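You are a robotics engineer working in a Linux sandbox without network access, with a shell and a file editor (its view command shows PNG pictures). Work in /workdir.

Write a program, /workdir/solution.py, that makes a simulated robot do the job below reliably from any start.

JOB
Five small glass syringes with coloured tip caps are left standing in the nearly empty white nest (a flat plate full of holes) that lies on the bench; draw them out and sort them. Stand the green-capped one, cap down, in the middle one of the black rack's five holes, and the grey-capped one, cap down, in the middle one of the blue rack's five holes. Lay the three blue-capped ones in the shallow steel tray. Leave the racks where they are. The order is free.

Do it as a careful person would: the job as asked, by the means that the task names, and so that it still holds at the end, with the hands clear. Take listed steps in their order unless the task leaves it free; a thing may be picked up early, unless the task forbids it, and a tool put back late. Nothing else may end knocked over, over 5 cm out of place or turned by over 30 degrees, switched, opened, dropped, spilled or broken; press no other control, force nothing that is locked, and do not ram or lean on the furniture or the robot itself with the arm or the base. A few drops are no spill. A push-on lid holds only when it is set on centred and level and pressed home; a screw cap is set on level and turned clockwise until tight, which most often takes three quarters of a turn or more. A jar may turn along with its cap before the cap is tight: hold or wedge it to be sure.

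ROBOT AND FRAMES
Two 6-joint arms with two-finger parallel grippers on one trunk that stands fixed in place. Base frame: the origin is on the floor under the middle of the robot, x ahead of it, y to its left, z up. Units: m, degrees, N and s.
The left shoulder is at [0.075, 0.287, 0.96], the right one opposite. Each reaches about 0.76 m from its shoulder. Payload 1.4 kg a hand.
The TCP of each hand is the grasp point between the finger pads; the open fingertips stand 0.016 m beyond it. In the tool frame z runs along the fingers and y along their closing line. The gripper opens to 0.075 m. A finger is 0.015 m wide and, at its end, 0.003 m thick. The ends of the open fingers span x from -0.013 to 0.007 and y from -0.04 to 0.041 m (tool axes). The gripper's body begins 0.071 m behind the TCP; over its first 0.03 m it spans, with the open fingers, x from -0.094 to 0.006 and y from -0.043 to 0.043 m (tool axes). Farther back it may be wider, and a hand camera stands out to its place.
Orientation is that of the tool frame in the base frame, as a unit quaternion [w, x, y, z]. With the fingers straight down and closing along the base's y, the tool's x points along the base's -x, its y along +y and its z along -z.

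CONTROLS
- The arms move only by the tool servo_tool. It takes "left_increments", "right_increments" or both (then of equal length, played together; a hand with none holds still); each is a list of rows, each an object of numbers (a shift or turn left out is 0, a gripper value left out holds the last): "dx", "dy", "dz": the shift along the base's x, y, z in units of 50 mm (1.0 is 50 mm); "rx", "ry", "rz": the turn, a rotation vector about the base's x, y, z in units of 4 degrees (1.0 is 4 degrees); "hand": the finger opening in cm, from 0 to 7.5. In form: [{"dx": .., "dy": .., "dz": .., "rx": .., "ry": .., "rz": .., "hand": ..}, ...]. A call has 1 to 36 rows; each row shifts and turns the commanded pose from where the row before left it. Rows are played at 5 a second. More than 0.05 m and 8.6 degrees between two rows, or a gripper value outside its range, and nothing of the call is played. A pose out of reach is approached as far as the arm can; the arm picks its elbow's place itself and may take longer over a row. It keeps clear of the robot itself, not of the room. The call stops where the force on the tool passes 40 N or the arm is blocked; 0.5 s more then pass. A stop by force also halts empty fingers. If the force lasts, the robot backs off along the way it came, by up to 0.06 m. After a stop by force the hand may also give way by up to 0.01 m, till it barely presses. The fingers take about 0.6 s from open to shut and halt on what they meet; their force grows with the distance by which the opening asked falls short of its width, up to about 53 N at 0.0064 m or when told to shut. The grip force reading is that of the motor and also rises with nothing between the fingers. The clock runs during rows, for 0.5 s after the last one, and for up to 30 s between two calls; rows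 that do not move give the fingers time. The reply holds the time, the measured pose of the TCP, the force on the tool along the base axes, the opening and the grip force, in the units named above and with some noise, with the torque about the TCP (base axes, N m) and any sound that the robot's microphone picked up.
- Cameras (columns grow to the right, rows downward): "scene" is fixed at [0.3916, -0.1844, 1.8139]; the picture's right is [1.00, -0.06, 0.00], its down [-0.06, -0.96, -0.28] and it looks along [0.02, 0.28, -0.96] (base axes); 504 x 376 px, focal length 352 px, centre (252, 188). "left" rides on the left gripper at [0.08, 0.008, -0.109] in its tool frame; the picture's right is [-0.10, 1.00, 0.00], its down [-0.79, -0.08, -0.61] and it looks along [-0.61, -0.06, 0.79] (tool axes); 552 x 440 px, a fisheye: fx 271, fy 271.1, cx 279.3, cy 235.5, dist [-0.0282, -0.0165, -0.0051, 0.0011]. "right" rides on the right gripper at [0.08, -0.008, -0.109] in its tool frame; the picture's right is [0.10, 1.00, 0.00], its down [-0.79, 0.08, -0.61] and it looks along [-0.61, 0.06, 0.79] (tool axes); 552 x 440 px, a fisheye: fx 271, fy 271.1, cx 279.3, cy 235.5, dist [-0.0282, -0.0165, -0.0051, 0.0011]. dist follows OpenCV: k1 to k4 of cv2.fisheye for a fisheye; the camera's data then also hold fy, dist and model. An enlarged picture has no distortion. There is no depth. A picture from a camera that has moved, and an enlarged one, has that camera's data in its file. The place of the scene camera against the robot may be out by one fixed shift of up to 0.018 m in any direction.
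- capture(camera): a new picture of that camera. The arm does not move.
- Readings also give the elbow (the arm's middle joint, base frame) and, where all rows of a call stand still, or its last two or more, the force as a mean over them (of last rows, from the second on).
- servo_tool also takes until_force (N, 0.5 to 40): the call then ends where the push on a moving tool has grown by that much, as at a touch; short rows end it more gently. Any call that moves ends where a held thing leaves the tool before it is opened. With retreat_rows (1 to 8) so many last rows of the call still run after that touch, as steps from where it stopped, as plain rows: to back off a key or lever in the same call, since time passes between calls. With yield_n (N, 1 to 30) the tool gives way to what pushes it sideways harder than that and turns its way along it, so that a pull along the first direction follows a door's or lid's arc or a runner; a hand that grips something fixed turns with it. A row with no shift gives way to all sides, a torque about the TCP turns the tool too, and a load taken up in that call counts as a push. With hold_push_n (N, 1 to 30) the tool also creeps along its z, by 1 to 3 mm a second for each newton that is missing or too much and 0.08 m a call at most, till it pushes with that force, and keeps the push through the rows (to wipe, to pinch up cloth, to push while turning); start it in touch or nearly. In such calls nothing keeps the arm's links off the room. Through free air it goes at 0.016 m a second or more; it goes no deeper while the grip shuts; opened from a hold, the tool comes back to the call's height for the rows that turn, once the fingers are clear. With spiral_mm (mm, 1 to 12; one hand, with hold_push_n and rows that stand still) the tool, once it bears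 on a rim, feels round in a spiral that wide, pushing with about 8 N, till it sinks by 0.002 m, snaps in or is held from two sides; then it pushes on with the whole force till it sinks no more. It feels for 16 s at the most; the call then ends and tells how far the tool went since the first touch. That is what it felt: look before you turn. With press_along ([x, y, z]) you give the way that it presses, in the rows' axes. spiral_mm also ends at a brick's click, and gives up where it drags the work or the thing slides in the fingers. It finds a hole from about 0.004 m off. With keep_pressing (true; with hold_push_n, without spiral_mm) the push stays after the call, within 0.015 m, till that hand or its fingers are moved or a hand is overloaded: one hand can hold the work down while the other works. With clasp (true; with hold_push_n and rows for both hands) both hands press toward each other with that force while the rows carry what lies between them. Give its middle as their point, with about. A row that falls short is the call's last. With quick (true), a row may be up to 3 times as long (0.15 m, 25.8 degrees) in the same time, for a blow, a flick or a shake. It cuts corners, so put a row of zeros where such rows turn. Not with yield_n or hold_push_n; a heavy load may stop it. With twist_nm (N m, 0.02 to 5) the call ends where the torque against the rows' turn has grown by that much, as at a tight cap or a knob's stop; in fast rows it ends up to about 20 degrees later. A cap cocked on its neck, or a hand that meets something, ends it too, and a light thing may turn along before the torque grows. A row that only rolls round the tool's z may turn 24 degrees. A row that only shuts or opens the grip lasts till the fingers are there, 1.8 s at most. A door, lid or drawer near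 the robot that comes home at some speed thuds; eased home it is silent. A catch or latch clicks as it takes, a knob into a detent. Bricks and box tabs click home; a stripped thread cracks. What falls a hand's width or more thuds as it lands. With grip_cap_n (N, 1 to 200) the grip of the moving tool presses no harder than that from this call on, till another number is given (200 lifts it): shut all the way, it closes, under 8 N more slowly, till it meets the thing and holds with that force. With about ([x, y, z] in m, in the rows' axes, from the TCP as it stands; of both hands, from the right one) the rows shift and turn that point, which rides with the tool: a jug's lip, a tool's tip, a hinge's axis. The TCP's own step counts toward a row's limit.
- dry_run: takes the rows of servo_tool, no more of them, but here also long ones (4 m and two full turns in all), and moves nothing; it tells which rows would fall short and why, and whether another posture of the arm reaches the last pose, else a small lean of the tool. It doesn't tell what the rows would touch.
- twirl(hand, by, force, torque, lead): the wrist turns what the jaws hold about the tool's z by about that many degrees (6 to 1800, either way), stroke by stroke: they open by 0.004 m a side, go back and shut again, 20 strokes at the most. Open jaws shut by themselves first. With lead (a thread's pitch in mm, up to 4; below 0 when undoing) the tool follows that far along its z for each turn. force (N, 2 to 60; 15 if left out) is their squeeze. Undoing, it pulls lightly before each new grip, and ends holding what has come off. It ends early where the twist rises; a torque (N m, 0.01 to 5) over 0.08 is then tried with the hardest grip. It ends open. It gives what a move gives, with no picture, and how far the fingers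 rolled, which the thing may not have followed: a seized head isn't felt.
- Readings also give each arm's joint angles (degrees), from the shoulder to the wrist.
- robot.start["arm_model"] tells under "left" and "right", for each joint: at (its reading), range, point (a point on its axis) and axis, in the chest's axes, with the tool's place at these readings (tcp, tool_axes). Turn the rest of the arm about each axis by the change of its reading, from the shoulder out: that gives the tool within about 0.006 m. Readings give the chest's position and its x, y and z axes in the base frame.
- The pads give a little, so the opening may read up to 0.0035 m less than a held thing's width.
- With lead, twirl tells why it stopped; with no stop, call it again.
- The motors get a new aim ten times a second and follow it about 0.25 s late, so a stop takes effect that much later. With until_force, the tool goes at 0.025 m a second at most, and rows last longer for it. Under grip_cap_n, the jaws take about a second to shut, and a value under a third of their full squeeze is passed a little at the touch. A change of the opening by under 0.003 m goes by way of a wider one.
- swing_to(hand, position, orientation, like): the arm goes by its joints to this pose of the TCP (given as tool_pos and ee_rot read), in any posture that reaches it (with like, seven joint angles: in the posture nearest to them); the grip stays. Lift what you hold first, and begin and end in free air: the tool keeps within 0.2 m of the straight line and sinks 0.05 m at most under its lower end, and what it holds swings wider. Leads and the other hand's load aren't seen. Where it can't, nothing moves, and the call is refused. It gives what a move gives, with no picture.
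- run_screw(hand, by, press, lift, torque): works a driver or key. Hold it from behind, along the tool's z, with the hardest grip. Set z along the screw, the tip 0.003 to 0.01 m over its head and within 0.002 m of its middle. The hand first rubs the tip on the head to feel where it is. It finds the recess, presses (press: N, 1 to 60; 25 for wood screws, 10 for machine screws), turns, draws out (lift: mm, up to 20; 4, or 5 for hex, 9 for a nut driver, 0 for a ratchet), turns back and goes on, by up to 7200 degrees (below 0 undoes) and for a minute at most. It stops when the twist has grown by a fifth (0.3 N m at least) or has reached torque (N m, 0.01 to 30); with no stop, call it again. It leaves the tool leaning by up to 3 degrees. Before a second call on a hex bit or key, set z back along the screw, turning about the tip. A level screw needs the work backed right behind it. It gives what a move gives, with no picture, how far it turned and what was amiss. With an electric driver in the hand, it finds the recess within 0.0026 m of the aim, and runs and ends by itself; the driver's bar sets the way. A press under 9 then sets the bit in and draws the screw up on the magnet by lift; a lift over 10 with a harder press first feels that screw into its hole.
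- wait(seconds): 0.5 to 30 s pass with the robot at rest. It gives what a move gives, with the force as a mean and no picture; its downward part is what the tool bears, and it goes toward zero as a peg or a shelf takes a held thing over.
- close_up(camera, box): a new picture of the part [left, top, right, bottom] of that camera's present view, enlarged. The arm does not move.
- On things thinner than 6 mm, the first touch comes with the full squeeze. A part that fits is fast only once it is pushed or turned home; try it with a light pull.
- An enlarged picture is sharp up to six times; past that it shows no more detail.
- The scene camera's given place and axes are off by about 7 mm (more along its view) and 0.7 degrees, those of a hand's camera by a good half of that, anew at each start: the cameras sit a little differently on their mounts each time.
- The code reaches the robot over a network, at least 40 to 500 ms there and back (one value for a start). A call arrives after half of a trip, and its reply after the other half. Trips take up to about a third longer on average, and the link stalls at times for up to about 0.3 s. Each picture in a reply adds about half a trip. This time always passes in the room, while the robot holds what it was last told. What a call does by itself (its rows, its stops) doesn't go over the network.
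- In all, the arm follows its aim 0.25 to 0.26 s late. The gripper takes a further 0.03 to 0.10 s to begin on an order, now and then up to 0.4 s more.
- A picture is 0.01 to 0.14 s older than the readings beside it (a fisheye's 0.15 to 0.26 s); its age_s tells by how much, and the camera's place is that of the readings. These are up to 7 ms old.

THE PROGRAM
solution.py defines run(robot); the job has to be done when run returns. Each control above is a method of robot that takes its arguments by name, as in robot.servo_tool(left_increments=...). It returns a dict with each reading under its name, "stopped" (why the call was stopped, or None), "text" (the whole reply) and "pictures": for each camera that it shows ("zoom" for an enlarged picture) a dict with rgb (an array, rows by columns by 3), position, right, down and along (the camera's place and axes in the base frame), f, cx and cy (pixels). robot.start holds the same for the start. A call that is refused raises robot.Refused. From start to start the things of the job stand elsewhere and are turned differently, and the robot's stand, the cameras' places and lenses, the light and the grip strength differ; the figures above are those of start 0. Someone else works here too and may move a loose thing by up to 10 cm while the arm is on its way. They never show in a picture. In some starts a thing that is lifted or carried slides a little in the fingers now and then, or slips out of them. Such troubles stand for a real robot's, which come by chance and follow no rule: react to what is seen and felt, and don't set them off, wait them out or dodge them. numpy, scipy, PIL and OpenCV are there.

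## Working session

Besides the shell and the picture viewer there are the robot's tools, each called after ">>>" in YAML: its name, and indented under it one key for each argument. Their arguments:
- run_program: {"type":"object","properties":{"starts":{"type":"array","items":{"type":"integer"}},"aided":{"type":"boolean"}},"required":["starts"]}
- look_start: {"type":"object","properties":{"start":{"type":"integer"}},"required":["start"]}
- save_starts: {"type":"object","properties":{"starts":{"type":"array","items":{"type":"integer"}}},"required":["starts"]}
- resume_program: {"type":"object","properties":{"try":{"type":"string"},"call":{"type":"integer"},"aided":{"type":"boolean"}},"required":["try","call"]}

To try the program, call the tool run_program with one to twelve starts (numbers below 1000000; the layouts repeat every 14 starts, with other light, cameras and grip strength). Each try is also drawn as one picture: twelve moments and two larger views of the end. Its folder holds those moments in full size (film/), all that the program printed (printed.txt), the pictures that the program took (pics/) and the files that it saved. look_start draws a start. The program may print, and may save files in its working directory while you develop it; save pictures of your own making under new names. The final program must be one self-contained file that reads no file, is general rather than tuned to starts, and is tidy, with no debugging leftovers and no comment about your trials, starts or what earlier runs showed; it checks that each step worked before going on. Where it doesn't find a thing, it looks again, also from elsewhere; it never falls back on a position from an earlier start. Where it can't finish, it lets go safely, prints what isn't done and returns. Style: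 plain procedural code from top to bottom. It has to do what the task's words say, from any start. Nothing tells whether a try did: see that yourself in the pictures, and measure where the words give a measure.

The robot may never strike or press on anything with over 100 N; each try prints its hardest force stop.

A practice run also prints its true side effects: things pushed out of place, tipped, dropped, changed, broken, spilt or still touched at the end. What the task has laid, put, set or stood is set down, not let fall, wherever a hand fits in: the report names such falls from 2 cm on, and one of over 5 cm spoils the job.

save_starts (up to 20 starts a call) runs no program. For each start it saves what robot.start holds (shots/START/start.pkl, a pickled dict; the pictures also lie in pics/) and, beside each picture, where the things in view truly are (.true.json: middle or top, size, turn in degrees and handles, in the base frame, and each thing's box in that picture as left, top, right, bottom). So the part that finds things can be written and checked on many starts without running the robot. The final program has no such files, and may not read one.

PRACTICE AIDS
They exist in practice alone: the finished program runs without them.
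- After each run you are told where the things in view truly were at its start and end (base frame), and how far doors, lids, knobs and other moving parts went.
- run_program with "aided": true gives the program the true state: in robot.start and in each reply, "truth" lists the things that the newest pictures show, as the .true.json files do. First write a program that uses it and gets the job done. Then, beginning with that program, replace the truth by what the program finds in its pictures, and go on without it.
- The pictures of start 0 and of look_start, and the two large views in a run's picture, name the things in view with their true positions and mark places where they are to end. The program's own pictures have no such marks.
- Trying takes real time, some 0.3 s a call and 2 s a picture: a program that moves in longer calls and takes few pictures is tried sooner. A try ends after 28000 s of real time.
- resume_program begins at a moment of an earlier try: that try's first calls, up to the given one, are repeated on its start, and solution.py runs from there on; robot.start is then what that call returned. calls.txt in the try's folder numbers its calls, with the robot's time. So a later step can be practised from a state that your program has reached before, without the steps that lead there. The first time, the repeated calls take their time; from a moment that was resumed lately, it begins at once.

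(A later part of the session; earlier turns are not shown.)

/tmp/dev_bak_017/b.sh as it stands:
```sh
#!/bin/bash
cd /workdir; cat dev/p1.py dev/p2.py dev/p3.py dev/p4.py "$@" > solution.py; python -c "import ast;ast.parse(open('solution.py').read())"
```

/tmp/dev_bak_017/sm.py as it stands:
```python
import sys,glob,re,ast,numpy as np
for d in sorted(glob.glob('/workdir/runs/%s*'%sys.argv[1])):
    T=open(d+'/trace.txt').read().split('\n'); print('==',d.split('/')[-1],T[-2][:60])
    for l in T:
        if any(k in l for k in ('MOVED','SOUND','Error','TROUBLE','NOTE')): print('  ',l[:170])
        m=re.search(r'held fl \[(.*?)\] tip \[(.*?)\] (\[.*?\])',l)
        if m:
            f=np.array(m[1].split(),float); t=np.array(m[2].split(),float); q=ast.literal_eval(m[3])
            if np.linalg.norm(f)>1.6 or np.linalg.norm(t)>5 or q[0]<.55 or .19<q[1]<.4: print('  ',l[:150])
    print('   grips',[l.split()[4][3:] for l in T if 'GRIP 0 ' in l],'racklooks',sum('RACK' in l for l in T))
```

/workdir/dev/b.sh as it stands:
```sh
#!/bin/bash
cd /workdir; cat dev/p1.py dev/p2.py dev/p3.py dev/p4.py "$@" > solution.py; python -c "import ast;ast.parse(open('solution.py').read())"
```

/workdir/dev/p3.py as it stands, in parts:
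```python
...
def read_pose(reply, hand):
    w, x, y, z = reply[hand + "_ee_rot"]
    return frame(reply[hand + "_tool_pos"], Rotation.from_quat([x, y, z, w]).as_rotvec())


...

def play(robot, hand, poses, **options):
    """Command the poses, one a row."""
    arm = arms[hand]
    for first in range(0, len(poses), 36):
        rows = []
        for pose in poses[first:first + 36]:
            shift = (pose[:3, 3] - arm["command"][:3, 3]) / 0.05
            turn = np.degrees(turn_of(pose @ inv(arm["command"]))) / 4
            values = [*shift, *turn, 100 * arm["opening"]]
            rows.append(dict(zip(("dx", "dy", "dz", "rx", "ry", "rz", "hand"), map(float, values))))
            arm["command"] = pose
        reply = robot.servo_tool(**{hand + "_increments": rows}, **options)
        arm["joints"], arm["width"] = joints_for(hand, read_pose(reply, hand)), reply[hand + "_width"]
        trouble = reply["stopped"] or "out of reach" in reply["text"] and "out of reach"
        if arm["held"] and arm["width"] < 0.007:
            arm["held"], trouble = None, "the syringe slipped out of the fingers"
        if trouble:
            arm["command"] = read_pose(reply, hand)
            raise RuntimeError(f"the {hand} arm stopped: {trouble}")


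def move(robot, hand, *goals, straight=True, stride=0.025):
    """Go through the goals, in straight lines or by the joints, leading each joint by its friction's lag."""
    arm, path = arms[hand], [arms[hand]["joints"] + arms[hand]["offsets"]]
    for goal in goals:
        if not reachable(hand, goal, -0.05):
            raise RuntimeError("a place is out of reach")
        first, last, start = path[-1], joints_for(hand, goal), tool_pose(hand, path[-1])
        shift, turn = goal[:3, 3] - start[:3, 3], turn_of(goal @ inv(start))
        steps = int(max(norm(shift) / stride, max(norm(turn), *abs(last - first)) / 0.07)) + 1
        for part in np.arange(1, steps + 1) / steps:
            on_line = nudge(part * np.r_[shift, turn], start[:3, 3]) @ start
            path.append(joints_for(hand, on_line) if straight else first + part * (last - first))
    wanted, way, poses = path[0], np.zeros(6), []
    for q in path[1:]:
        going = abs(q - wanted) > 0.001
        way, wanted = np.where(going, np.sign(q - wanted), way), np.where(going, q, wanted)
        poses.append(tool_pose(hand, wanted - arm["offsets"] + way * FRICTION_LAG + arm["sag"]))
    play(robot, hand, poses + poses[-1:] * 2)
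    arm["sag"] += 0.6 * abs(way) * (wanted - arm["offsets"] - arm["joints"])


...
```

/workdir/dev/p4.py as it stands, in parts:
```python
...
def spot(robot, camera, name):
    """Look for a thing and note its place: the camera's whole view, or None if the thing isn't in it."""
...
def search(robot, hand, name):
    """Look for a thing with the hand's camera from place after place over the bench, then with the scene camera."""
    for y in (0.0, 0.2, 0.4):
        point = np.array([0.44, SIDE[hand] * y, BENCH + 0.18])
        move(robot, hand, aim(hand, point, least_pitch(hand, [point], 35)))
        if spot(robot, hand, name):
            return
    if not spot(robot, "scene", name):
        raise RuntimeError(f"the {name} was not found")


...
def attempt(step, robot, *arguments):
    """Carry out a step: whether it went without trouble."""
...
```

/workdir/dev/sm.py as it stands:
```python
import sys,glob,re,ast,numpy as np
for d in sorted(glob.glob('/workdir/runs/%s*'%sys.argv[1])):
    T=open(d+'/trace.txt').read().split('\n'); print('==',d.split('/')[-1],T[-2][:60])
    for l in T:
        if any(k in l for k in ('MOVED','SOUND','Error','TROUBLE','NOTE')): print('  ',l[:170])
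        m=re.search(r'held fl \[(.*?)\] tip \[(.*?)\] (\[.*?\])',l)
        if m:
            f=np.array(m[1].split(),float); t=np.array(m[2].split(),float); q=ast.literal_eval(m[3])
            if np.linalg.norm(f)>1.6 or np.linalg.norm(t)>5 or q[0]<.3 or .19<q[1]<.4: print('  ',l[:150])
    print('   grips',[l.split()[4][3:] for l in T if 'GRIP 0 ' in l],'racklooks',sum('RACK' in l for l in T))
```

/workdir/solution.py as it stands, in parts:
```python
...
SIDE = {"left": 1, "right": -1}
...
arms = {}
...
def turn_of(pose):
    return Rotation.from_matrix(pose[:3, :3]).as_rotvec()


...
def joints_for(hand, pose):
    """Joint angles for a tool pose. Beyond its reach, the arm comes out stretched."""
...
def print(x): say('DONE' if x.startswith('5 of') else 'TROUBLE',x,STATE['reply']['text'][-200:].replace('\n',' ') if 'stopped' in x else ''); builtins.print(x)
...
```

>>> run_program:
  starts: [18,22,23,24,25,26,27,501]

```text
start 18: the program ran to its end; ended at 304 s after 178 calls; force stops 0; side effects: none; picture: runs/021_start18/film.png
truly, at the start (base frame, m): green capped syringe middle [0.425, -0.128, 0.832], turned -90.0 degrees; black sample rack hole 3 top [0.377, -0.383, 0.805], turned 101.0 degrees; grey capped syringe middle [0.475, -0.111, 0.832], turned -90.0 degrees; blue sample rack hole 3 top [0.472, -0.308, 0.805], turned -84.0 degrees; blue capped syringe middle [0.425, -0.024, 0.832], turned -90.0 degrees; steel tray middle [0.5, 0.278, 0.809], turned 20.0 degrees; blue capped syringe middle [0.455, -0.007, 0.832], turned -90.0 degrees; blue capped syringe middle [0.485, -0.024, 0.832], turned -90.0 degrees; empty syringe nest middle [0.45, -0.05, 0.808], turned -90.0 degrees; black sample rack middle [0.377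, -0.383, 0.817], turned 101.0 degrees; blue sample rack middle [0.472, -0.308, 0.817], turned -84.0 degrees; green pot lid middle [0.625, -0.38, 0.879], turned -90.0 degrees; quality sample pot middle [0.625, -0.38, 0.841], turned -90.0 degrees
truly, at the end (base frame, m): green capped syringe middle [0.376, -0.383, 0.837], turned -131.0 degrees; black sample rack hole 3 top [0.377, -0.383, 0.805], turned 101.0 degrees; grey capped syringe middle [0.471, -0.309, 0.837], turned -116.0 degrees; blue sample rack hole 3 top [0.472, -0.308, 0.805], turned -84.0 degrees; blue capped syringe middle [0.491, 0.284, 0.81], turned -89.0 degrees; steel tray middle [0.5, 0.278, 0.809], turned 20.0 degrees; blue capped syringe middle [0.466, 0.257, 0.81], turned -93.0 degrees; blue capped syringe middle [0.509, 0.307, 0.81], turned -82.0 degrees; black sample rack middle [0.377, -0.383, 0.817], turned 101.0 degrees; batch record pad middle [0.36, 0.65, 0.804], turned -87.0 degrees; blue sample rack middle [0.472, -0.308, 0.817], turned -84.0 degrees; pre-inked stamp middle [0.485, 0.62, 0.833], turned -84.0 degrees; red emergency stop button middle [0.457, -0.745, 0.907], slid to 0.0 (shut 0.0, open 0.007); green start button middle [0.58, 0.568, 0.86], slid to -0.0 (shut 0.0, open 0.004); green pot lid middle [0.625, -0.38, 0.879], turned -90.0 degrees; leak tester lid middle [0.626, 0.64, 0.914], turned to -0.0 degrees (shut 0.0, open 105.0)
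truly, parts that move: green start button slides from 0 (shut) to 4 (open) mm: -0 at the start, -0 to -0 on the way, -0 at the end; red emergency stop button slides from 0 (shut) to 7 (open) mm: 0 at the start, 0 to 0 on the way, 0 at the end; row lifter switch turns from -45 (shut) to 45 (open) degrees: 45 at the start, 45 to 45 on the way, 45 at the end; leak tester lid turns from 0 (shut) to 105 (open) degrees: -0 at the start, -0 to -0 on the way, -0 at the end
5 of 5 syringes are sorted.

start 22: the program ran to its end; ended at 273 s after 173 calls; force stops 0; side effects: none; picture: runs/021_start22/film.png
truly, at the start (base frame, m): green capped syringe middle [0.425, -0.128, 0.832], turned -90.0 degrees; black sample rack hole 3 top [0.367, -0.361, 0.805], turned 178.0 degrees; grey capped syringe middle [0.475, -0.111, 0.832], turned -90.0 degrees; blue sample rack hole 3 top [0.397, -0.26, 0.805], turned 144.0 degrees; blue capped syringe middle [0.425, -0.024, 0.832], turned -90.0 degrees; steel tray middle [0.421, 0.153, 0.809], turned -159.0 degrees; blue capped syringe middle [0.455, -0.007, 0.832], turned -90.0 degrees; blue capped syringe middle [0.485, -0.024, 0.832], turned -90.0 degrees; blue sample rack middle [0.397, -0.26, 0.817], turned 144.0 degrees; black sample rack middle [0.367, -0.361, 0.817], turned 178.0 degrees; empty syringe nest middle [0.45, -0.05, 0.808], turned -90.0 degrees; green pot lid middle [0.625, -0.38, 0.879], turned -90.0 degrees; quality sample pot middle [0.625, -0.38, 0.841], turned -90.0 degrees; batch record pad middle [0.36, 0.65, 0.804], turned -87.0 degrees; green start button middle [0.58, 0.568, 0.86], slid to -0.0 (shut 0.0, open 0.004); pre-inked stamp middle [0.485, 0.62, 0.833], turned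 -84.0 degrees
truly, at the end (base frame, m): green capped syringe middle [0.365, -0.361, 0.837], turned -128.0 degrees; black sample rack hole 3 top [0.367, -0.361, 0.805], turned 178.0 degrees; grey capped syringe middle [0.396, -0.26, 0.837], turned -108.0 degrees; blue sample rack hole 3 top [0.397, -0.26, 0.805], turned 144.0 degrees; blue capped syringe middle [0.406, 0.157, 0.81], turned -108.0 degrees; steel tray middle [0.421, 0.153, 0.809], turned -159.0 degrees; blue capped syringe middle [0.435, 0.173, 0.81], turned -93.0 degrees; blue capped syringe middle [0.376, 0.136, 0.81], turned -116.0 degrees; black sample rack middle [0.367, -0.361, 0.817], turned 178.0 degrees; blue sample rack middle [0.397, -0.26, 0.817], turned 144.0 degrees; row lifter switch middle [0.362, -0.745, 0.888], turned to 45.0 degrees (shut -45.0, open 45.0); red emergency stop button middle [0.457, -0.745, 0.907], slid to 0.0 (shut 0.0, open 0.007); nest stops switch middle [0.362, -0.835, 0.888], turned to -45.0 degrees (shut -45.0, open 45.0); green pot lid middle [0.625, -0.38, 0.879], turned -90.0 degrees; quality sample pot middle [0.625, -0.38, 0.841], turned -90.0 degrees; red pot lid middle [0.65, -0.5, 0.879], turned -90.0 degrees
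truly, parts that move: green start button slides from 0 (shut) to 4 (open) mm: -0 at the start, -0 to -0 on the way, -0 at the end; check scale tare button slides from 0 (shut) to 2 (open) mm: -0 at the start, -0 to -0 on the way, -0 at the end; row lifter switch turns from -45 (shut) to 45 (open) degrees: 45 at the start, 45 to 45 on the way, 45 at the end; red emergency stop button slides from 0 (shut) to 7 (open) mm: 0 at the start, 0 to 0 on the way, 0 at the end; nest stops switch turns from -45 (shut) to 45 (open) degrees: -45 at the start, -45 to -45 on the way, -45 at the end
5 of 5 syringes are sorted.

start 23: the program ran to its end; ended at 375 s after 206 calls; force stops 0; side effects: none; picture: runs/021_start23/film.png
truly, at the start (base frame, m): green capped syringe middle [0.425, -0.128, 0.832], turned -90.0 degrees; black sample rack hole 3 top [0.425, -0.385, 0.805], turned 156.0 degrees; grey capped syringe middle [0.475, -0.111, 0.832], turned -90.0 degrees; blue sample rack hole 3 top [0.5, -0.24, 0.805], turned 121.0 degrees; blue capped syringe middle [0.425, -0.024, 0.832], turned -90.0 degrees; steel tray middle [0.495, 0.185, 0.809], turned 151.0 degrees; blue capped syringe middle [0.455, -0.007, 0.832], turned -90.0 degrees; blue capped syringe middle [0.485, -0.024, 0.832], turned -90.0 degrees; empty syringe nest middle [0.45, -0.05, 0.808], turned -90.0 degrees; blue sample rack middle [0.5, -0.24, 0.817], turned 121.0 degrees; black sample rack middle [0.425, -0.385, 0.817], turned 156.0 degrees; green start button middle [0.58, 0.568, 0.86], slid to -0.0 (shut 0.0, open 0.004); batch record pad middle [0.36, 0.65, 0.804], turned -87.0 degrees; pre-inked stamp middle [0.485, 0.62, 0.833], turned -84.0 degrees; green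 pot lid middle [0.625, -0.38, 0.879], turned -90.0 degrees; quality sample pot middle [0.625, -0.38, 0.841], turned -90.0 degrees
truly, at the end (base frame, m): green capped syringe middle [0.424, -0.385, 0.837], turned -127.0 degrees; black sample rack hole 3 top [0.425, -0.385, 0.805], turned 156.0 degrees; grey capped syringe middle [0.499, -0.239, 0.837], turned -106.0 degrees; blue sample rack hole 3 top [0.5, -0.24, 0.805], turned 121.0 degrees; blue capped syringe middle [0.482, 0.181, 0.81], turned -104.0 degrees; steel tray middle [0.495, 0.185, 0.809], turned 151.0 degrees; blue capped syringe middle [0.474, 0.208, 0.81], turned -101.0 degrees; blue capped syringe middle [0.503, 0.149, 0.81], turned -108.0 degrees; black sample rack middle [0.425, -0.385, 0.817], turned 156.0 degrees; red emergency stop button middle [0.457, -0.745, 0.907], slid to 0.0 (shut 0.0, open 0.007); blue sample rack middle [0.5, -0.24, 0.817], turned 121.0 degrees; green pot lid middle [0.625, -0.38, 0.879], turned -90.0 degrees; quality sample pot middle [0.625, -0.38, 0.841], turned -90.0 degrees; red pot lid middle [0.65, -0.5, 0.879], turned -90.0 degrees
truly, parts that move: green start button slides from 0 (shut) to 4 (open) mm: -0 at the start, -0 to -0 on the way, -0 at the end; check scale tare button slides from 0 (shut) to 2 (open) mm: -0 at the start, -0 to -0 on the way, -0 at the end; row lifter switch turns from -45 (shut) to 45 (open) degrees: 45 at the start, 45 to 45 on the way, 45 at the end; red emergency stop button slides from 0 (shut) to 7 (open) mm: 0 at the start, 0 to 0 on the way, 0 at the end; nest stops switch turns from -45 (shut) to 45 (open) degrees: -45 at the start, -45 to -45 on the way, -45 at the end; leak tester lid turns from 0 (shut) to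 105 (open) degrees: -0 at the start, -0 to -0 on the way, -0 at the end
5 of 5 syringes are sorted.

start 24: the program ran to its end; ended at 349 s after 266 calls; force stops 0; side effects: none; picture: runs/021_start24/film.png
truly, at the start (base frame, m): green capped syringe middle [0.575, -0.078, 0.832], turned -90.0 degrees; black sample rack hole 3 top [0.472, -0.291, 0.805], turned 144.0 degrees; grey capped syringe middle [0.625, -0.061, 0.832], turned -90.0 degrees; blue sample rack hole 3 top [0.658, -0.231, 0.805], turned -106.0 degrees; blue capped syringe middle [0.575, 0.026, 0.832], turned -90.0 degrees; steel tray middle [0.518, 0.271, 0.809], turned 82.0 degrees; blue capped syringe middle [0.605, 0.043, 0.832], turned -90.0 degrees; blue capped syringe middle [0.635, 0.026, 0.832], turned -90.0 degrees; black sample rack middle [0.472, -0.291, 0.817], turned 144.0 degrees; empty syringe nest middle [0.6, 0.0, 0.808], turned -90.0 degrees; blue sample rack middle [0.658, -0.231, 0.817], turned -106.0 degrees
truly, at the end (base frame, m): green capped syringe middle [0.471, -0.291, 0.837], turned -111.0 degrees; black sample rack hole 3 top [0.472, -0.291, 0.805], turned 144.0 degrees; grey capped syringe middle [0.658, -0.231, 0.837], turned -107.0 degrees; blue sample rack hole 3 top [0.658, -0.231, 0.805], turned -106.0 degrees; blue capped syringe middle [0.504, 0.24, 0.81], turned -97.0 degrees; steel tray middle [0.518, 0.271, 0.809], turned 82.0 degrees; blue capped syringe middle [0.502, 0.215, 0.81], turned -101.0 degrees; blue capped syringe middle [0.517, 0.316, 0.81], turned -87.0 degrees; black sample rack middle [0.472, -0.291, 0.817], turned 144.0 degrees; row lifter switch middle [0.512, -0.695, 0.888], turned to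 45.0 degrees (shut -45.0, open 45.0); batch record pad middle [0.51, 0.7, 0.804], turned -87.0 degrees
truly, parts that move: row lifter switch turns from -45 (shut) to 45 (open) degrees: 45 at the start, 45 to 45 on the way, 45 at the end; nest stops switch turns from -45 (shut) to 45 (open) degrees: -45 at the start, -45 to -45 on the way, -45 at the end; green start button slides from 0 (shut) to 4 (open) mm: -0 at the start, -0 to -0 on the way, -0 at the end; left cupboard door turns from 0 (shut) to 100 (open) degrees: 0 at the start, 0 to 0 on the way, 0 at the end; leak tester lid turns from 0 (shut) to 105 (open) degrees: -0 at the start, -0 to -0 on the way, -0 at the end
5 of 5 syringes are sorted.

start 25: the program ran to its end; ended at 401 s after 219 calls; force stops 0; side effects: none; picture: runs/021_start25/film.png
truly, at the start (base frame, m): green capped syringe middle [0.525, -0.028, 0.832], turned -90.0 degrees; black sample rack hole 3 top [0.431, -0.186, 0.805], turned -86.0 degrees; grey capped syringe middle [0.575, -0.011, 0.832], turned -90.0 degrees; blue sample rack hole 3 top [0.631, -0.143, 0.805], turned -22.0 degrees; blue capped syringe middle [0.525, 0.076, 0.832], turned -90.0 degrees; steel tray middle [0.512, 0.26, 0.809], turned -88.0 degrees; blue capped syringe middle [0.555, 0.093, 0.832], turned -90.0 degrees; blue capped syringe middle [0.585, 0.076, 0.832], turned -90.0 degrees; black sample rack middle [0.431, -0.186, 0.817], turned -86.0 degrees; empty syringe nest middle [0.55, 0.05, 0.808], turned -90.0 degrees; blue sample rack middle [0.631, -0.143, 0.817], turned -22.0 degrees
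truly, at the end (base frame, m): green capped syringe middle [0.43, -0.187, 0.837], turned -104.0 degrees; black sample rack hole 3 top [0.431, -0.186, 0.805], turned -85.0 degrees; grey capped syringe middle [0.631, -0.144, 0.837], turned -114.0 degrees; blue sample rack hole 3 top [0.631, -0.143, 0.805], turned -22.0 degrees; blue capped syringe middle [0.505, 0.267, 0.81], turned -96.0 degrees; steel tray middle [0.512, 0.26, 0.809], turned -88.0 degrees; blue capped syringe middle [0.507, 0.236, 0.81], turned -99.0 degrees; blue capped syringe middle [0.505, 0.202, 0.81], turned -99.0 degrees; row lifter switch middle [0.462, -0.645, 0.888], turned to 45.0 degrees (shut -45.0, open 45.0); black sample rack middle [0.431, -0.186, 0.817], turned -85.0 degrees
truly, parts that move: row lifter switch turns from -45 (shut) to 45 (open) degrees: 45 at the start, 45 to 45 on the way, 45 at the end; nest stops switch turns from -45 (shut) to 45 (open) degrees: -45 at the start, -45 to -45 on the way, -45 at the end; red emergency stop button slides from 0 (shut) to 7 (open) mm: 0 at the start, 0 to 0 on the way, 0 at the end; blue reset button slides from 0 (shut) to 4 (open) mm: -0 at the start, -0 to -0 on the way, -0 at the end; right cupboard door turns from 0 (shut) to 100 (open) degrees: 0 at the start, 0 to 0 on the way, 0 at the end
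5 of 5 syringes are sorted.

start 26: the program ran to its end; ended at 359 s after 209 calls; force stops 0; side effects: none; picture: runs/021_start26/film.png
truly, at the start (base frame, m): black sample rack hole 3 top [0.411, -0.403, 0.805], turned 47.0 degrees; blue sample rack hole 3 top [0.564, -0.252, 0.805], turned -135.0 degrees; blue capped syringe middle [0.475, -0.024, 0.832], turned -90.0 degrees; steel tray middle [0.536, 0.268, 0.809], turned -103.0 degrees; blue capped syringe middle [0.505, -0.007, 0.832], turned -90.0 degrees; blue capped syringe middle [0.535, -0.024, 0.832], turned -90.0 degrees; black sample rack middle [0.411, -0.403, 0.817], turned 47.0 degrees; blue sample rack middle [0.564, -0.252, 0.817], turned -135.0 degrees; empty syringe nest middle [0.5, -0.05, 0.808], turned -90.0 degrees; green pot lid middle [0.675, -0.38, 0.879], turned -90.0 degrees; quality sample pot middle [0.675, -0.38, 0.841], turned -90.0 degrees
truly, at the end (base frame, m): green capped syringe middle [0.409, -0.403, 0.837], turned -127.0 degrees; black sample rack hole 3 top [0.411, -0.403, 0.805], turned 47.0 degrees; grey capped syringe middle [0.563, -0.252, 0.837], turned -105.0 degrees; blue sample rack hole 3 top [0.564, -0.252, 0.805], turned -135.0 degrees; blue capped syringe middle [0.516, 0.21, 0.81], turned -99.0 degrees; steel tray middle [0.536, 0.268, 0.809], turned -103.0 degrees; blue capped syringe middle [0.52, 0.235, 0.81], turned -97.0 degrees; blue capped syringe middle [0.53, 0.268, 0.81], turned -95.0 degrees; black sample rack middle [0.411, -0.403, 0.817], turned 47.0 degrees; batch record pad middle [0.41, 0.65, 0.804], turned -87.0 degrees; pre-inked stamp middle [0.535, 0.62, 0.833], turned -84.0 degrees; blue sample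 rack middle [0.564, -0.252, 0.817], turned -135.0 degrees; green start button middle [0.63, 0.568, 0.86], slid to -0.0 (shut 0.0, open 0.004)
truly, parts that move: green start button slides from 0 (shut) to 4 (open) mm: -0 at the start, -0 to -0 on the way, -0 at the end; row lifter switch turns from -45 (shut) to 45 (open) degrees: 45 at the start, 45 to 45 on the way, 45 at the end; red emergency stop button slides from 0 (shut) to 7 (open) mm: 0 at the start, 0 to 0 on the way, 0 at the end; nest stops switch turns from -45 (shut) to 45 (open) degrees: -45 at the start, -45 to -45 on the way, -45 at the end; leak tester lid turns from 0 (shut) to 105 (open) degrees: -0 at the start, -0 to -0 on the way, -0 at the end
5 of 5 syringes are sorted.

start 27: the program ran to its end; ended at 296 s after 206 calls; force stops 0; side effects: none; picture: runs/021_start27/film.png
truly, at the start (base frame, m): green capped syringe middle [0.475, -0.078, 0.832], turned -90.0 degrees; black sample rack hole 3 top [0.418, -0.34, 0.805], turned -174.0 degrees; grey capped syringe middle [0.525, -0.061, 0.832], turned -90.0 degrees; blue sample rack hole 3 top [0.45, -0.182, 0.805], turned -19.0 degrees; blue capped syringe middle [0.475, 0.026, 0.832], turned -90.0 degrees; steel tray middle [0.471, 0.282, 0.809], turned 41.0 degrees; blue capped syringe middle [0.505, 0.043, 0.832], turned -90.0 degrees; blue capped syringe middle [0.535, 0.026, 0.832], turned -90.0 degrees; black sample rack middle [0.418, -0.34, 0.817], turned -174.0 degrees; row lifter switch middle [0.412, -0.695, 0.888], turned to 45.0 degrees (shut -45.0, open 45.0); empty syringe nest middle [0.5, 0.0, 0.808], turned -90.0 degrees; red emergency stop button middle [0.507, -0.695, 0.907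], slid to 0.0 (shut 0.0, open 0.007); nest stops switch middle [0.412, -0.785, 0.888], turned to -45.0 degrees (shut -45.0, open 45.0); blue sample rack middle [0.45, -0.182, 0.817], turned -19.0 degrees; blue reset button middle [0.505, -0.785, 0.885], slid to -0.0 (shut 0.0, open 0.004)
truly, at the end (base frame, m): green capped syringe middle [0.417, -0.34, 0.837], turned -125.0 degrees; black sample rack hole 3 top [0.418, -0.34, 0.805], turned -174.0 degrees; grey capped syringe middle [0.45, -0.182, 0.837], turned -101.0 degrees; blue sample rack hole 3 top [0.45, -0.182, 0.805], turned -19.0 degrees; blue capped syringe middle [0.455, 0.28, 0.81], turned -90.0 degrees; steel tray middle [0.471, 0.282, 0.809], turned 41.0 degrees; blue capped syringe middle [0.477, 0.306, 0.81], turned -89.0 degrees; blue capped syringe middle [0.431, 0.253, 0.81], turned -98.0 degrees; black sample rack middle [0.418, -0.34, 0.817], turned -174.0 degrees; batch record pad middle [0.41, 0.7, 0.804], turned -87.0 degrees; blue sample rack middle [0.45, -0.182, 0.817], turned -19.0 degrees; pre-inked stamp middle [0.535, 0.67, 0.833], turned -84.0 degrees
truly, parts that move: row lifter switch turns from -45 (shut) to 45 (open) degrees: 45 at the start, 45 to 45 on the way, 45 at the end; red emergency stop button slides from 0 (shut) to 7 (open) mm: 0 at the start, 0 to 0 on the way, 0 at the end; nest stops switch turns from -45 (shut) to 45 (open) degrees: -45 at the start, -45 to -45 on the way, -45 at the end; blue reset button slides from 0 (shut) to 4 (open) mm: -0 at the start, -0 to -0 on the way, -0 at the end; green start button slides from 0 (shut) to 4 (open) mm: -0 at the start, -0 to -0 on the way, -0 at the end; left cupboard door turns from 0 (shut) to 100 (open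) degrees: 0 at the start, 0 to 0 on the way, 0 at the end
5 of 5 syringes are sorted.

start 501: the program ran to its end; ended at 330 s after 230 calls; force stops 0; side effects: none; picture: runs/021_start501/film.png
truly, at the start (base frame, m): green capped syringe middle [0.525, -0.028, 0.832], turned -90.0 degrees; black sample rack hole 3 top [0.431, -0.186, 0.805], turned -86.0 degrees; grey capped syringe middle [0.575, -0.011, 0.832], turned -90.0 degrees; blue sample rack hole 3 top [0.631, -0.143, 0.805], turned -22.0 degrees; blue capped syringe middle [0.525, 0.076, 0.832], turned -90.0 degrees; steel tray middle [0.512, 0.26, 0.809], turned -88.0 degrees; blue capped syringe middle [0.555, 0.093, 0.832], turned -90.0 degrees; blue capped syringe middle [0.585, 0.076, 0.832], turned -90.0 degrees; black sample rack middle [0.431, -0.186, 0.817], turned -86.0 degrees; empty syringe nest middle [0.55, 0.05, 0.808], turned -90.0 degrees; blue sample rack middle [0.631, -0.143, 0.817], turned -22.0 degrees
truly, at the end (base frame, m): green capped syringe middle [0.432, -0.185, 0.837], turned -103.0 degrees; black sample rack hole 3 top [0.431, -0.186, 0.805], turned -85.0 degrees; grey capped syringe middle [0.631, -0.143, 0.837], turned -105.0 degrees; blue sample rack hole 3 top [0.631, -0.143, 0.805], turned -22.0 degrees; blue capped syringe middle [0.506, 0.27, 0.81], turned -95.0 degrees; steel tray middle [0.512, 0.26, 0.809], turned -89.0 degrees; blue capped syringe middle [0.508, 0.244, 0.81], turned -97.0 degrees; blue capped syringe middle [0.506, 0.211, 0.81], turned -101.0 degrees; row lifter switch middle [0.462, -0.645, 0.888], turned to 45.0 degrees (shut -45.0, open 45.0); nest stops switch middle [0.462, -0.735, 0.888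], turned to -45.0 degrees (shut -45.0, open 45.0); black sample rack middle [0.431, -0.186, 0.817], turned -85.0 degrees
truly, parts that move: row lifter switch turns from -45 (shut) to 45 (open) degrees: 45 at the start, 45 to 45 on the way, 45 at the end; nest stops switch turns from -45 (shut) to 45 (open) degrees: -45 at the start, -45 to -45 on the way, -45 at the end; red emergency stop button slides from 0 (shut) to 7 (open) mm: 0 at the start, 0 to 0 on the way, 0 at the end; blue reset button slides from 0 (shut) to 4 (open) mm: -0 at the start, -0 to -0 on the way, -0 at the end; right cupboard door turns from 0 (shut) to 100 (open) degrees: 0 at the start, 0 to 0 on the way, 0 at the end
5 of 5 syringes are sorted.
```

```bash
cd /workdir; python dev/sm.py 021
```

```text
== 021_start18 178 304s DONE 5 of 5 syringes are sorted. 
   grips ['153', '158', '155', '154', '157'] racklooks 12
== 021_start22 173 273s DONE 5 of 5 syringes are sorted. 
   34 56s   held fl [ 0.1 -0.   0.2] tip [-0.6 -0.8  0.6] [0.69, 0.35] [] ('RACK', [-0.7, -0.1, 50.9])
   36 59s   held fl [ 0.1 -0.   0.1] tip [-0.6 -1.2  0.5] [0.8, 0.33] [] ('RACK', [0.5, 0.0, 39.7])
   38 61s   held fl [ 0.  -0.   0.1] tip [-0.5 -1.   0.4] [0.85, 0.34] [] ('RACK', [0.2, -0.1, 28.8])
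   40 64s   held fl [ 0. -0.  0.] tip [-0.5 -1.   0.4] [0.84, 0.34] [] ('RACK', [0.8, 0.7, 15.9])
   42 66s   held fl [ 0. -0.  0.] tip [-0.5 -1.   0.4] [0.83, 0.34] [] ('RACK', [1.2, 0.6, 6.2])
   grips ['153', '16', '154', '157', '152'] racklooks 12
== 021_start23 206 374s DONE 5 of 5 syringes are sorted. 
   36 74s   held fl [0. 0. 0.] tip [-1.4 -1.6  0.9] [0.77, 0.38] [] ('RACK', [0.6, 1.5, 50.1])
   38 77s   held fl [0. 0. 0.] tip [-1.5 -1.6  1. ] [0.74, 0.37] [] ('RACK', [0.6, 0.7, 38.1])
   40 80s   held fl [0. 0. 0.] tip [-1.6 -1.8  1.1] [0.77, 0.36] [] ('RACK', [0.2, 0.1, 37.4])
   42 83s   held fl [0.  0.2 0. ] tip [-1.6 -1.6  1. ] [0.8, 0.29] [] ('RACK', [-0.7, -0.4, 28.9])
   44 86s   held fl [0. 0. 0.] tip [-1.6 -1.8  1. ] [0.82, 0.29] [] ('RACK', [-0.0, 0.8, 17.1])
   46 89s   held fl [0. 0. 0.] tip [-1.6 -1.8  1. ] [0.83, 0.29] [] ('RACK', [0.3, 0.9, 6.4])
   grips ['156', '156', '15', '156', '151'] racklooks 13
== 021_start24 266 349s DONE 5 of 5 syringes are sorted. 
   grips ['153', '156', '157', '158', '157'] racklooks 29
== 021_start25 219 401s DONE 5 of 5 syringes are sorted. 
   grips ['155', '155', '147', '152', '158'] racklooks 17
== 021_start26 209 359s DONE 5 of 5 syringes are sorted. 
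   grips ['151', '155', '154', '151', '155'] racklooks 21
== 021_start27 206 296s DONE 5 of 5 syringes are sorted. 
   34 59s   held fl [ 0. -0.  0.] tip [ 0. -1. -0.] [0.69, 0.39] [] ('RACK', [1.5, -1.0, 49.6])
   36 61s   held fl [ 0. -0.  0.] tip [-0.  -0.8  0. ] [0.77, 0.39] [] ('RACK', [0.5, 0.1, 38.7])
   38 63s   held fl [ 0. -0.  0.] tip [-0. -1.  0.] [0.76, 0.35] [] ('RACK', [-0.5, 0.6, 27.3])
   40 66s   held fl [-0.  0. -0.] tip [-0.1 -1.   0. ] [0.72, 0.35] [] ('RACK', [0.2, 0.3, 13.3])
   42 67s   held fl [-0.  0. -0.] tip [-0.1 -1.   0. ] [0.58, 0.35] [] ('RACK', [1.0, -0.0, 4.9])
   grips ['155', '157', '152', '156', '154'] racklooks 15
== 021_start501 230 330s DONE 5 of 5 syringes are sorted. 
   grips ['157', '151', '159', '159', '155'] racklooks 14
```

View /workdir/runs/021_start24/film.png

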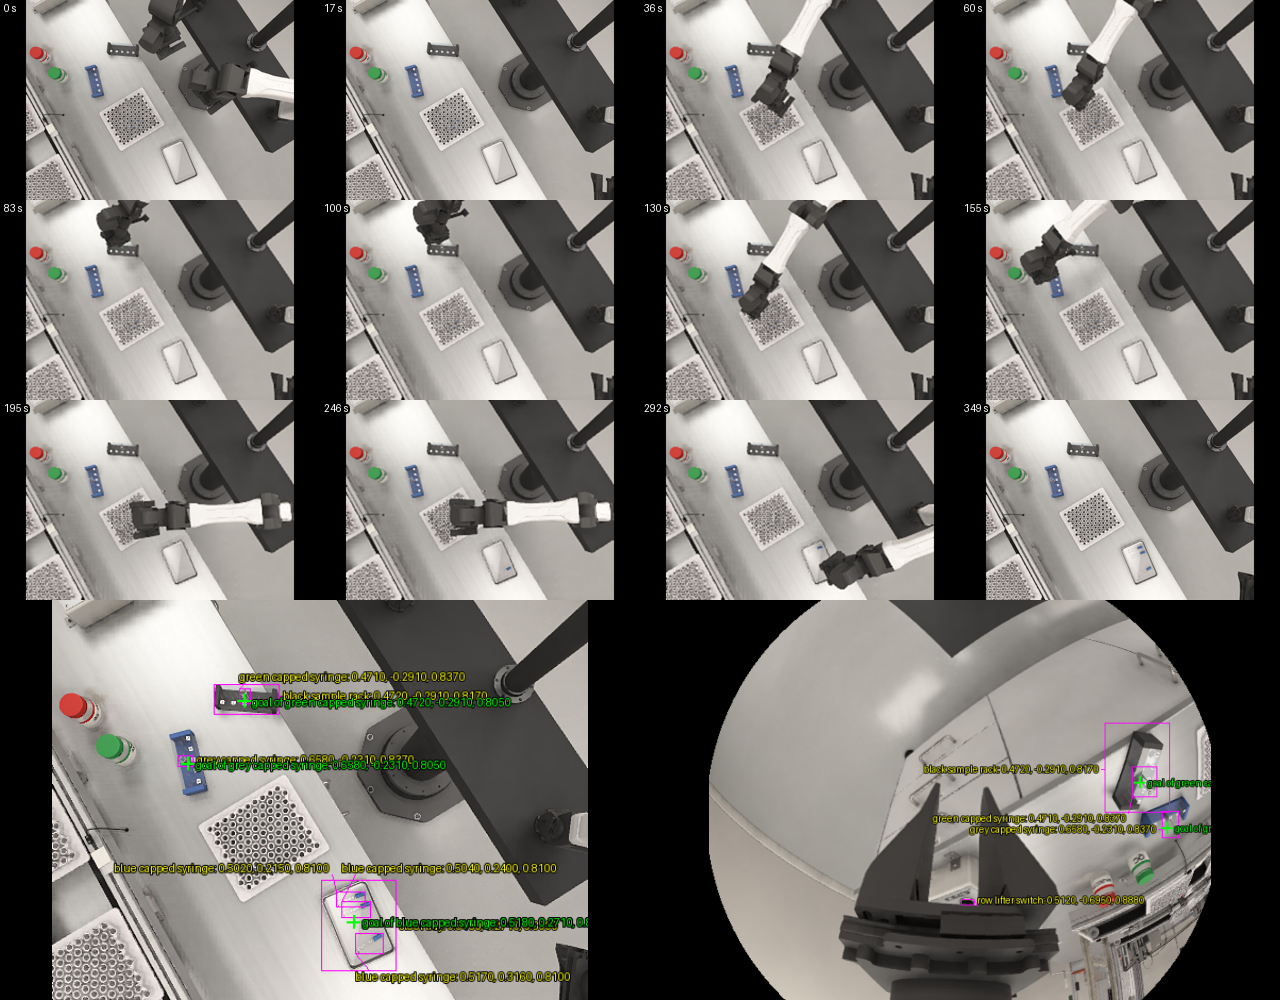

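```bash
cd /workdir; grep -n -E "RACK|GRIP|SPOT" runs/021_start24/trace.txt | cut -c1-150 | sed -n 5,48p; echo; grep -E "RACK" runs/021_start26/trace.txt | sed 's/.*RACK//' | tr '\n' ' '
```

```text
32:35 57s GRIP 0 0.0153 14.5
39:42 67s SPOT right black rack [477.7, -286.8] 144
41:44 71s   held fl [0. 0. 0.] tip [ 0.3 -0.6 -0.2] [0.73, 0.73] [] ('RACK', [0.3, 0.9, 80.6])
44:46 72s   held fl [-0. -0. -0.] tip [ 0.  -0.5 -0.1] [0.83, 0.72] [] ('RACK', [-0.5, 1.6, 50.5])
47:48 74s   held fl [-0. -0. -0.] tip [ 0.2 -0.6 -0.1] [0.83, 0.63] [] ('RACK', [-0.5, 1.6, 40.6])
50:50 76s   held fl [-0. -0. -0.] tip [ 0.3 -0.6 -0.2] [0.84, 0.61] [] ('RACK', [-0.7, 1.4, 38.9])
53:52 78s   held fl [-0. -0. -0.] tip [ 0.1 -0.6 -0.1] [0.84, 0.62] [] ('RACK', [-1.3, -0.7, 37.7])
56:54 80s   held fl [-0. -0. -0.] tip [ 0.2 -0.6 -0.2] [0.85, 0.66] [] ('RACK', [-1.8, -1.2, 40.3])
59:56 81s   held fl [-0. -0. -0.] tip [ 0.2 -0.6 -0.2] [0.85, 0.66] [] ('RACK', [-1.2, -1.2, 40.0])
62:58 83s   held fl [-0. -0. -0.] tip [ 0.1 -0.6 -0.1] [0.85, 0.7] [] ('RACK', [-1.3, -1.4, 41.1])
65:60 85s   held fl [-0. -0. -0.] tip [ 0.2 -0.6 -0.2] [0.84, 0.66] [] ('RACK', [1.3, 0.2, 39.8])
68:62 87s   held fl [0. 0. 0.] tip [ 0.1 -0.6 -0.1] [0.83, 0.66] [] ('RACK', [-0.7, -1.3, 38.6])
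71:64 88s   held fl [-0. -0. -0.] tip [ 0.1 -0.6 -0.1] [0.83, 0.65] [] ('RACK', [0.5, -0.4, 37.8])
74:66 90s   held fl [0. 0. 0.] tip [ 0.1 -0.6 -0.1] [0.82, 0.54] [] ('RACK', [0.0, -0.8, 26.7])
77:68 93s   held fl [-0. -0. -0.] tip [ 0.1 -0.6 -0.1] [0.69, 0.54] [] ('RACK', [-0.3, -0.4, 14.0])
80:70 95s   held fl [-0. -0. -0.] tip [ 0.1 -0.6 -0.1] [0.6, 0.54] [] ('RACK', [0.2, 0.0, 6.0])
81:71 96s GRIP 0.026 0.0261 0.0
86:76 102s SPOT right black rack [478.0, -286.8] 144
106:96 130s GRIP 0 0.0156 12.4
113:103 137s SPOT right blue rack [662.1, -224.8] -106
115:105 143s   held fl [-0. -0. -0.] tip [-0.6 -1.1  0.4] [0.67, 0.54] [] ('RACK', [0.3, 0.7, 81.5])
118:107 144s   held fl [-0.1 -0.  -0.1] tip [-0.7 -1.2  0.4] [0.78, 0.71] [] ('RACK', [2.5, 0.5, 47.7])
121:109 146s   held fl [-0.1 -0.  -0.1] tip [-0.7 -1.2  0.4] [0.78, 0.7] [] ('RACK', [0.4, 1.4, 37.7])
124:111 148s   held fl [-0.1 -0.  -0.1] tip [-0.7 -1.1  0.5] [0.8, 0.72] [] ('RACK', [-1.3, -0.0, 35.7])
127:113 150s   held fl [-0.  -0.  -0.1] tip [-0.6 -1.2  0.4] [0.77, 0.7] [] ('RACK', [-1.7, 0.9, 43.3])
130:115 152s   held fl [-0.  -0.  -0.1] tip [-0.6 -1.2  0.4] [0.77, 0.71] [] ('RACK', [-1.7, 0.6, 41.3])
133:117 153s   held fl [-0.1 -0.  -0.1] tip [-0.7 -1.2  0.4] [0.79, 0.71] [] ('RACK', [-1.2, -0.4, 38.3])
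136:119 155s   held fl [-0.1 -0.  -0.1] tip [-0.7 -1.1  0.4] [0.78, 0.7] [] ('RACK', [-0.8, -0.4, 37.7])
139:121 157s   held fl [-0.1 -0.  -0.1] tip [-0.7 -1.1  0.5] [0.78, 0.71] [] ('RACK', [-0.8, 2.1, 42.2])
142:123 158s   held fl [-0.1 -0.  -0.1] tip [-0.7 -1.2  0.4] [0.76, 0.7] [] ('RACK', [0.1, -0.4, 39.4])
145:125 160s   held fl [-0.1 -0.  -0.1] tip [-0.9 -1.   0.6] [0.82, 0.68] [] ('RACK', [-0.4, 0.2, 28.2])
148:127 163s   held fl [-0. -0. -0.] tip [-0.9 -1.   0.6] [0.88, 0.68] [] ('RACK', [0.0, -0.8, 16.1])
151:129 165s   held fl [-0.1 -0.  -0.1] tip [-0.9 -1.   0.6] [0.86, 0.68] [] ('RACK', [-0.4, 0.3, 8.6])
154:131 167s   held fl [-0. -0. -0.] tip [-0.9 -1.   0.6] [0.88, 0.68] [] ('RACK', [-0.9, 1.3, 8.1])
157:133 168s   held fl [-0.   0.2 -0.1] tip [-0.9 -0.8  0.6] [0.88, 0.68] [] ('RACK', [-0.7, 0.2, 4.7])
158:134 170s GRIP 0.026 0.0257 0.0
163:139 176s SPOT right blue rack [660.7, -225.6] -106
185:166 211s GRIP 0 0.0157 9.6
191:175 220s SPOT left tray [518.7, 270.5] 80
196:179 223s SPOT left tray [516.6, 271.7] 80
199:182 233s GRIP 0.026 0.0259 0.0
203:187 241s SPOT left tray [517.7, 268.0] 80
219:204 262s GRIP 0 0.0158 14.9
225:212 272s SPOT left tray [520.4, 272.7] 80

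', [1.2, -4.1, 80.1]) ', [-0.3, 0.1, 49.9]) ', [-1.1, 1.3, 38.8]) ', [-0.5, 1.0, 37.6]) ', [0.7, -1.1, 39.8]) ', [1.2, -1.7, 42.4]) ', [0.2, 0.3, 41.2]) ', [-0.0, 0.7, 26.3]) ', [0.0, -0.1, 12.0]) ', [-0.5, 0.2, 5.1]) ', [-2.0, 1.8, 81.3]) ', [-0.5, -0.0, 51.3]) ', [-1.3, 0.6, 39.0]) ', [-1.1, 0.9, 38.5]) ', [-0.7, 0.6, 38.3]) ', [0.9, -0.9, 38.6]) ', [-0.1, -0.2, 40.7]) ', [-0.1, -0.3, 27.5]) ', [0.4, -0.7, 12.0]) ', [-0.9, 0.4, 8.4]) ', [0.3, -0.3, 5.5]) 
```

```bash
cd /workdir; python - <<'E'
p='dev/p3.py'; s=open(p).read()
old=s[s.index('def play('):s.index('def move(')]
new='''def play(robot, hand, poses, **options):
    """Command the poses, one a row."""
    arm = arms[hand]
    for first in range(0, len(poses), 36):
        rows, last = [], arm["command"]
        for pose in poses[first:first + 36]:
            shift = (pose[:3, 3] - last[:3, 3]) / 0.05
            turn = np.degrees(turn_of(pose @ inv(last))) / 4
            values = [*shift, *turn, 100 * arm["opening"]]
            rows.append(dict(zip(("dx", "dy", "dz", "rx", "ry", "rz", "hand"), map(float, values))))
            last = pose
        reply = robot.servo_tool(**{hand + "_increments": rows}, **options)
        arm.update(command=last, joints=joints_for(hand, read_pose(reply, hand)), width=reply[hand + "_width"])
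        trouble = reply["stopped"] or ("out of reach" if "out of reach" in reply["text"] else None)
        if arm["held"] and arm["width"] < 0.007:
            arm["held"], trouble = None, "the syringe slipped out of the fingers"
        if trouble:
            arm["command"] = read_pose(reply, hand)
            raise RuntimeError(f"the {hand} arm stopped: {trouble}")


'''
s=s.replace(old,new); open(p,'w').write(s)
p='dev/p4.py'; s=open(p).read()
s=s.replace('''        spot(robot, "scene", name)
        for hand in SIDE:''','''        attempt(spot, robot, "scene", name)
        for hand in SIDE:''')
open(p,'w').write(s)
E
dev/b.sh; cp solution.py dev/final022.py; awk 'length>120' solution.py; grep -n -E "open\(|pickle|truth|import " solution.py; wc -l solution.py; tail -30 solution.py; python -c "print([s%14 for s in (70014,9003,31418,271827,774,500001,48,999999,1534,86431,108,404051,12346,69)])"
```

```text
8:import cv2
9:import numpy as np
10:from numpy.linalg import inv, norm
11:from scipy import ndimage, signal
12:from scipy.optimize import least_squares
13:from scipy.spatial.transform import Rotation
1144 solution.py
        attempt(lay_aside, robot, hand)
        attempt(let_go, robot, hand)
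    return False


def run(robot):
    places.clear()
    for hand in SIDE:
        start_arm(robot, hand)
        attempt(park, robot, hand)
    for name in ("nest", "black rack", "blue rack", "tray"):
        attempt(spot, robot, "scene", name)
        for hand in SIDE:
            if name not in places:
                attempt(search, robot, hand, name)
                attempt(park, robot, hand)

    done, hand = [], "right"
    for colour, target in JOBS:
        if "nest" in places and target in places:
            nearer = "left" if above(target, 0)[1] > 0 else "right"
            if nearer != hand:
                attempt(park, robot, hand)
                hand = nearer
            if sort_one(robot, hand, colour, target, done.count(target) + 1):
                done.append(target)
                continue
        print(f"Not done: a {colour}-capped syringe is not in the {target}.")
    attempt(park, robot, hand)
    print(f"{len(done)} of {len(JOBS)} syringes are sorted.")
[0, 1, 2, 3, 4, 5, 6, 7, 8, 9, 10, 11, 12, 13]
```

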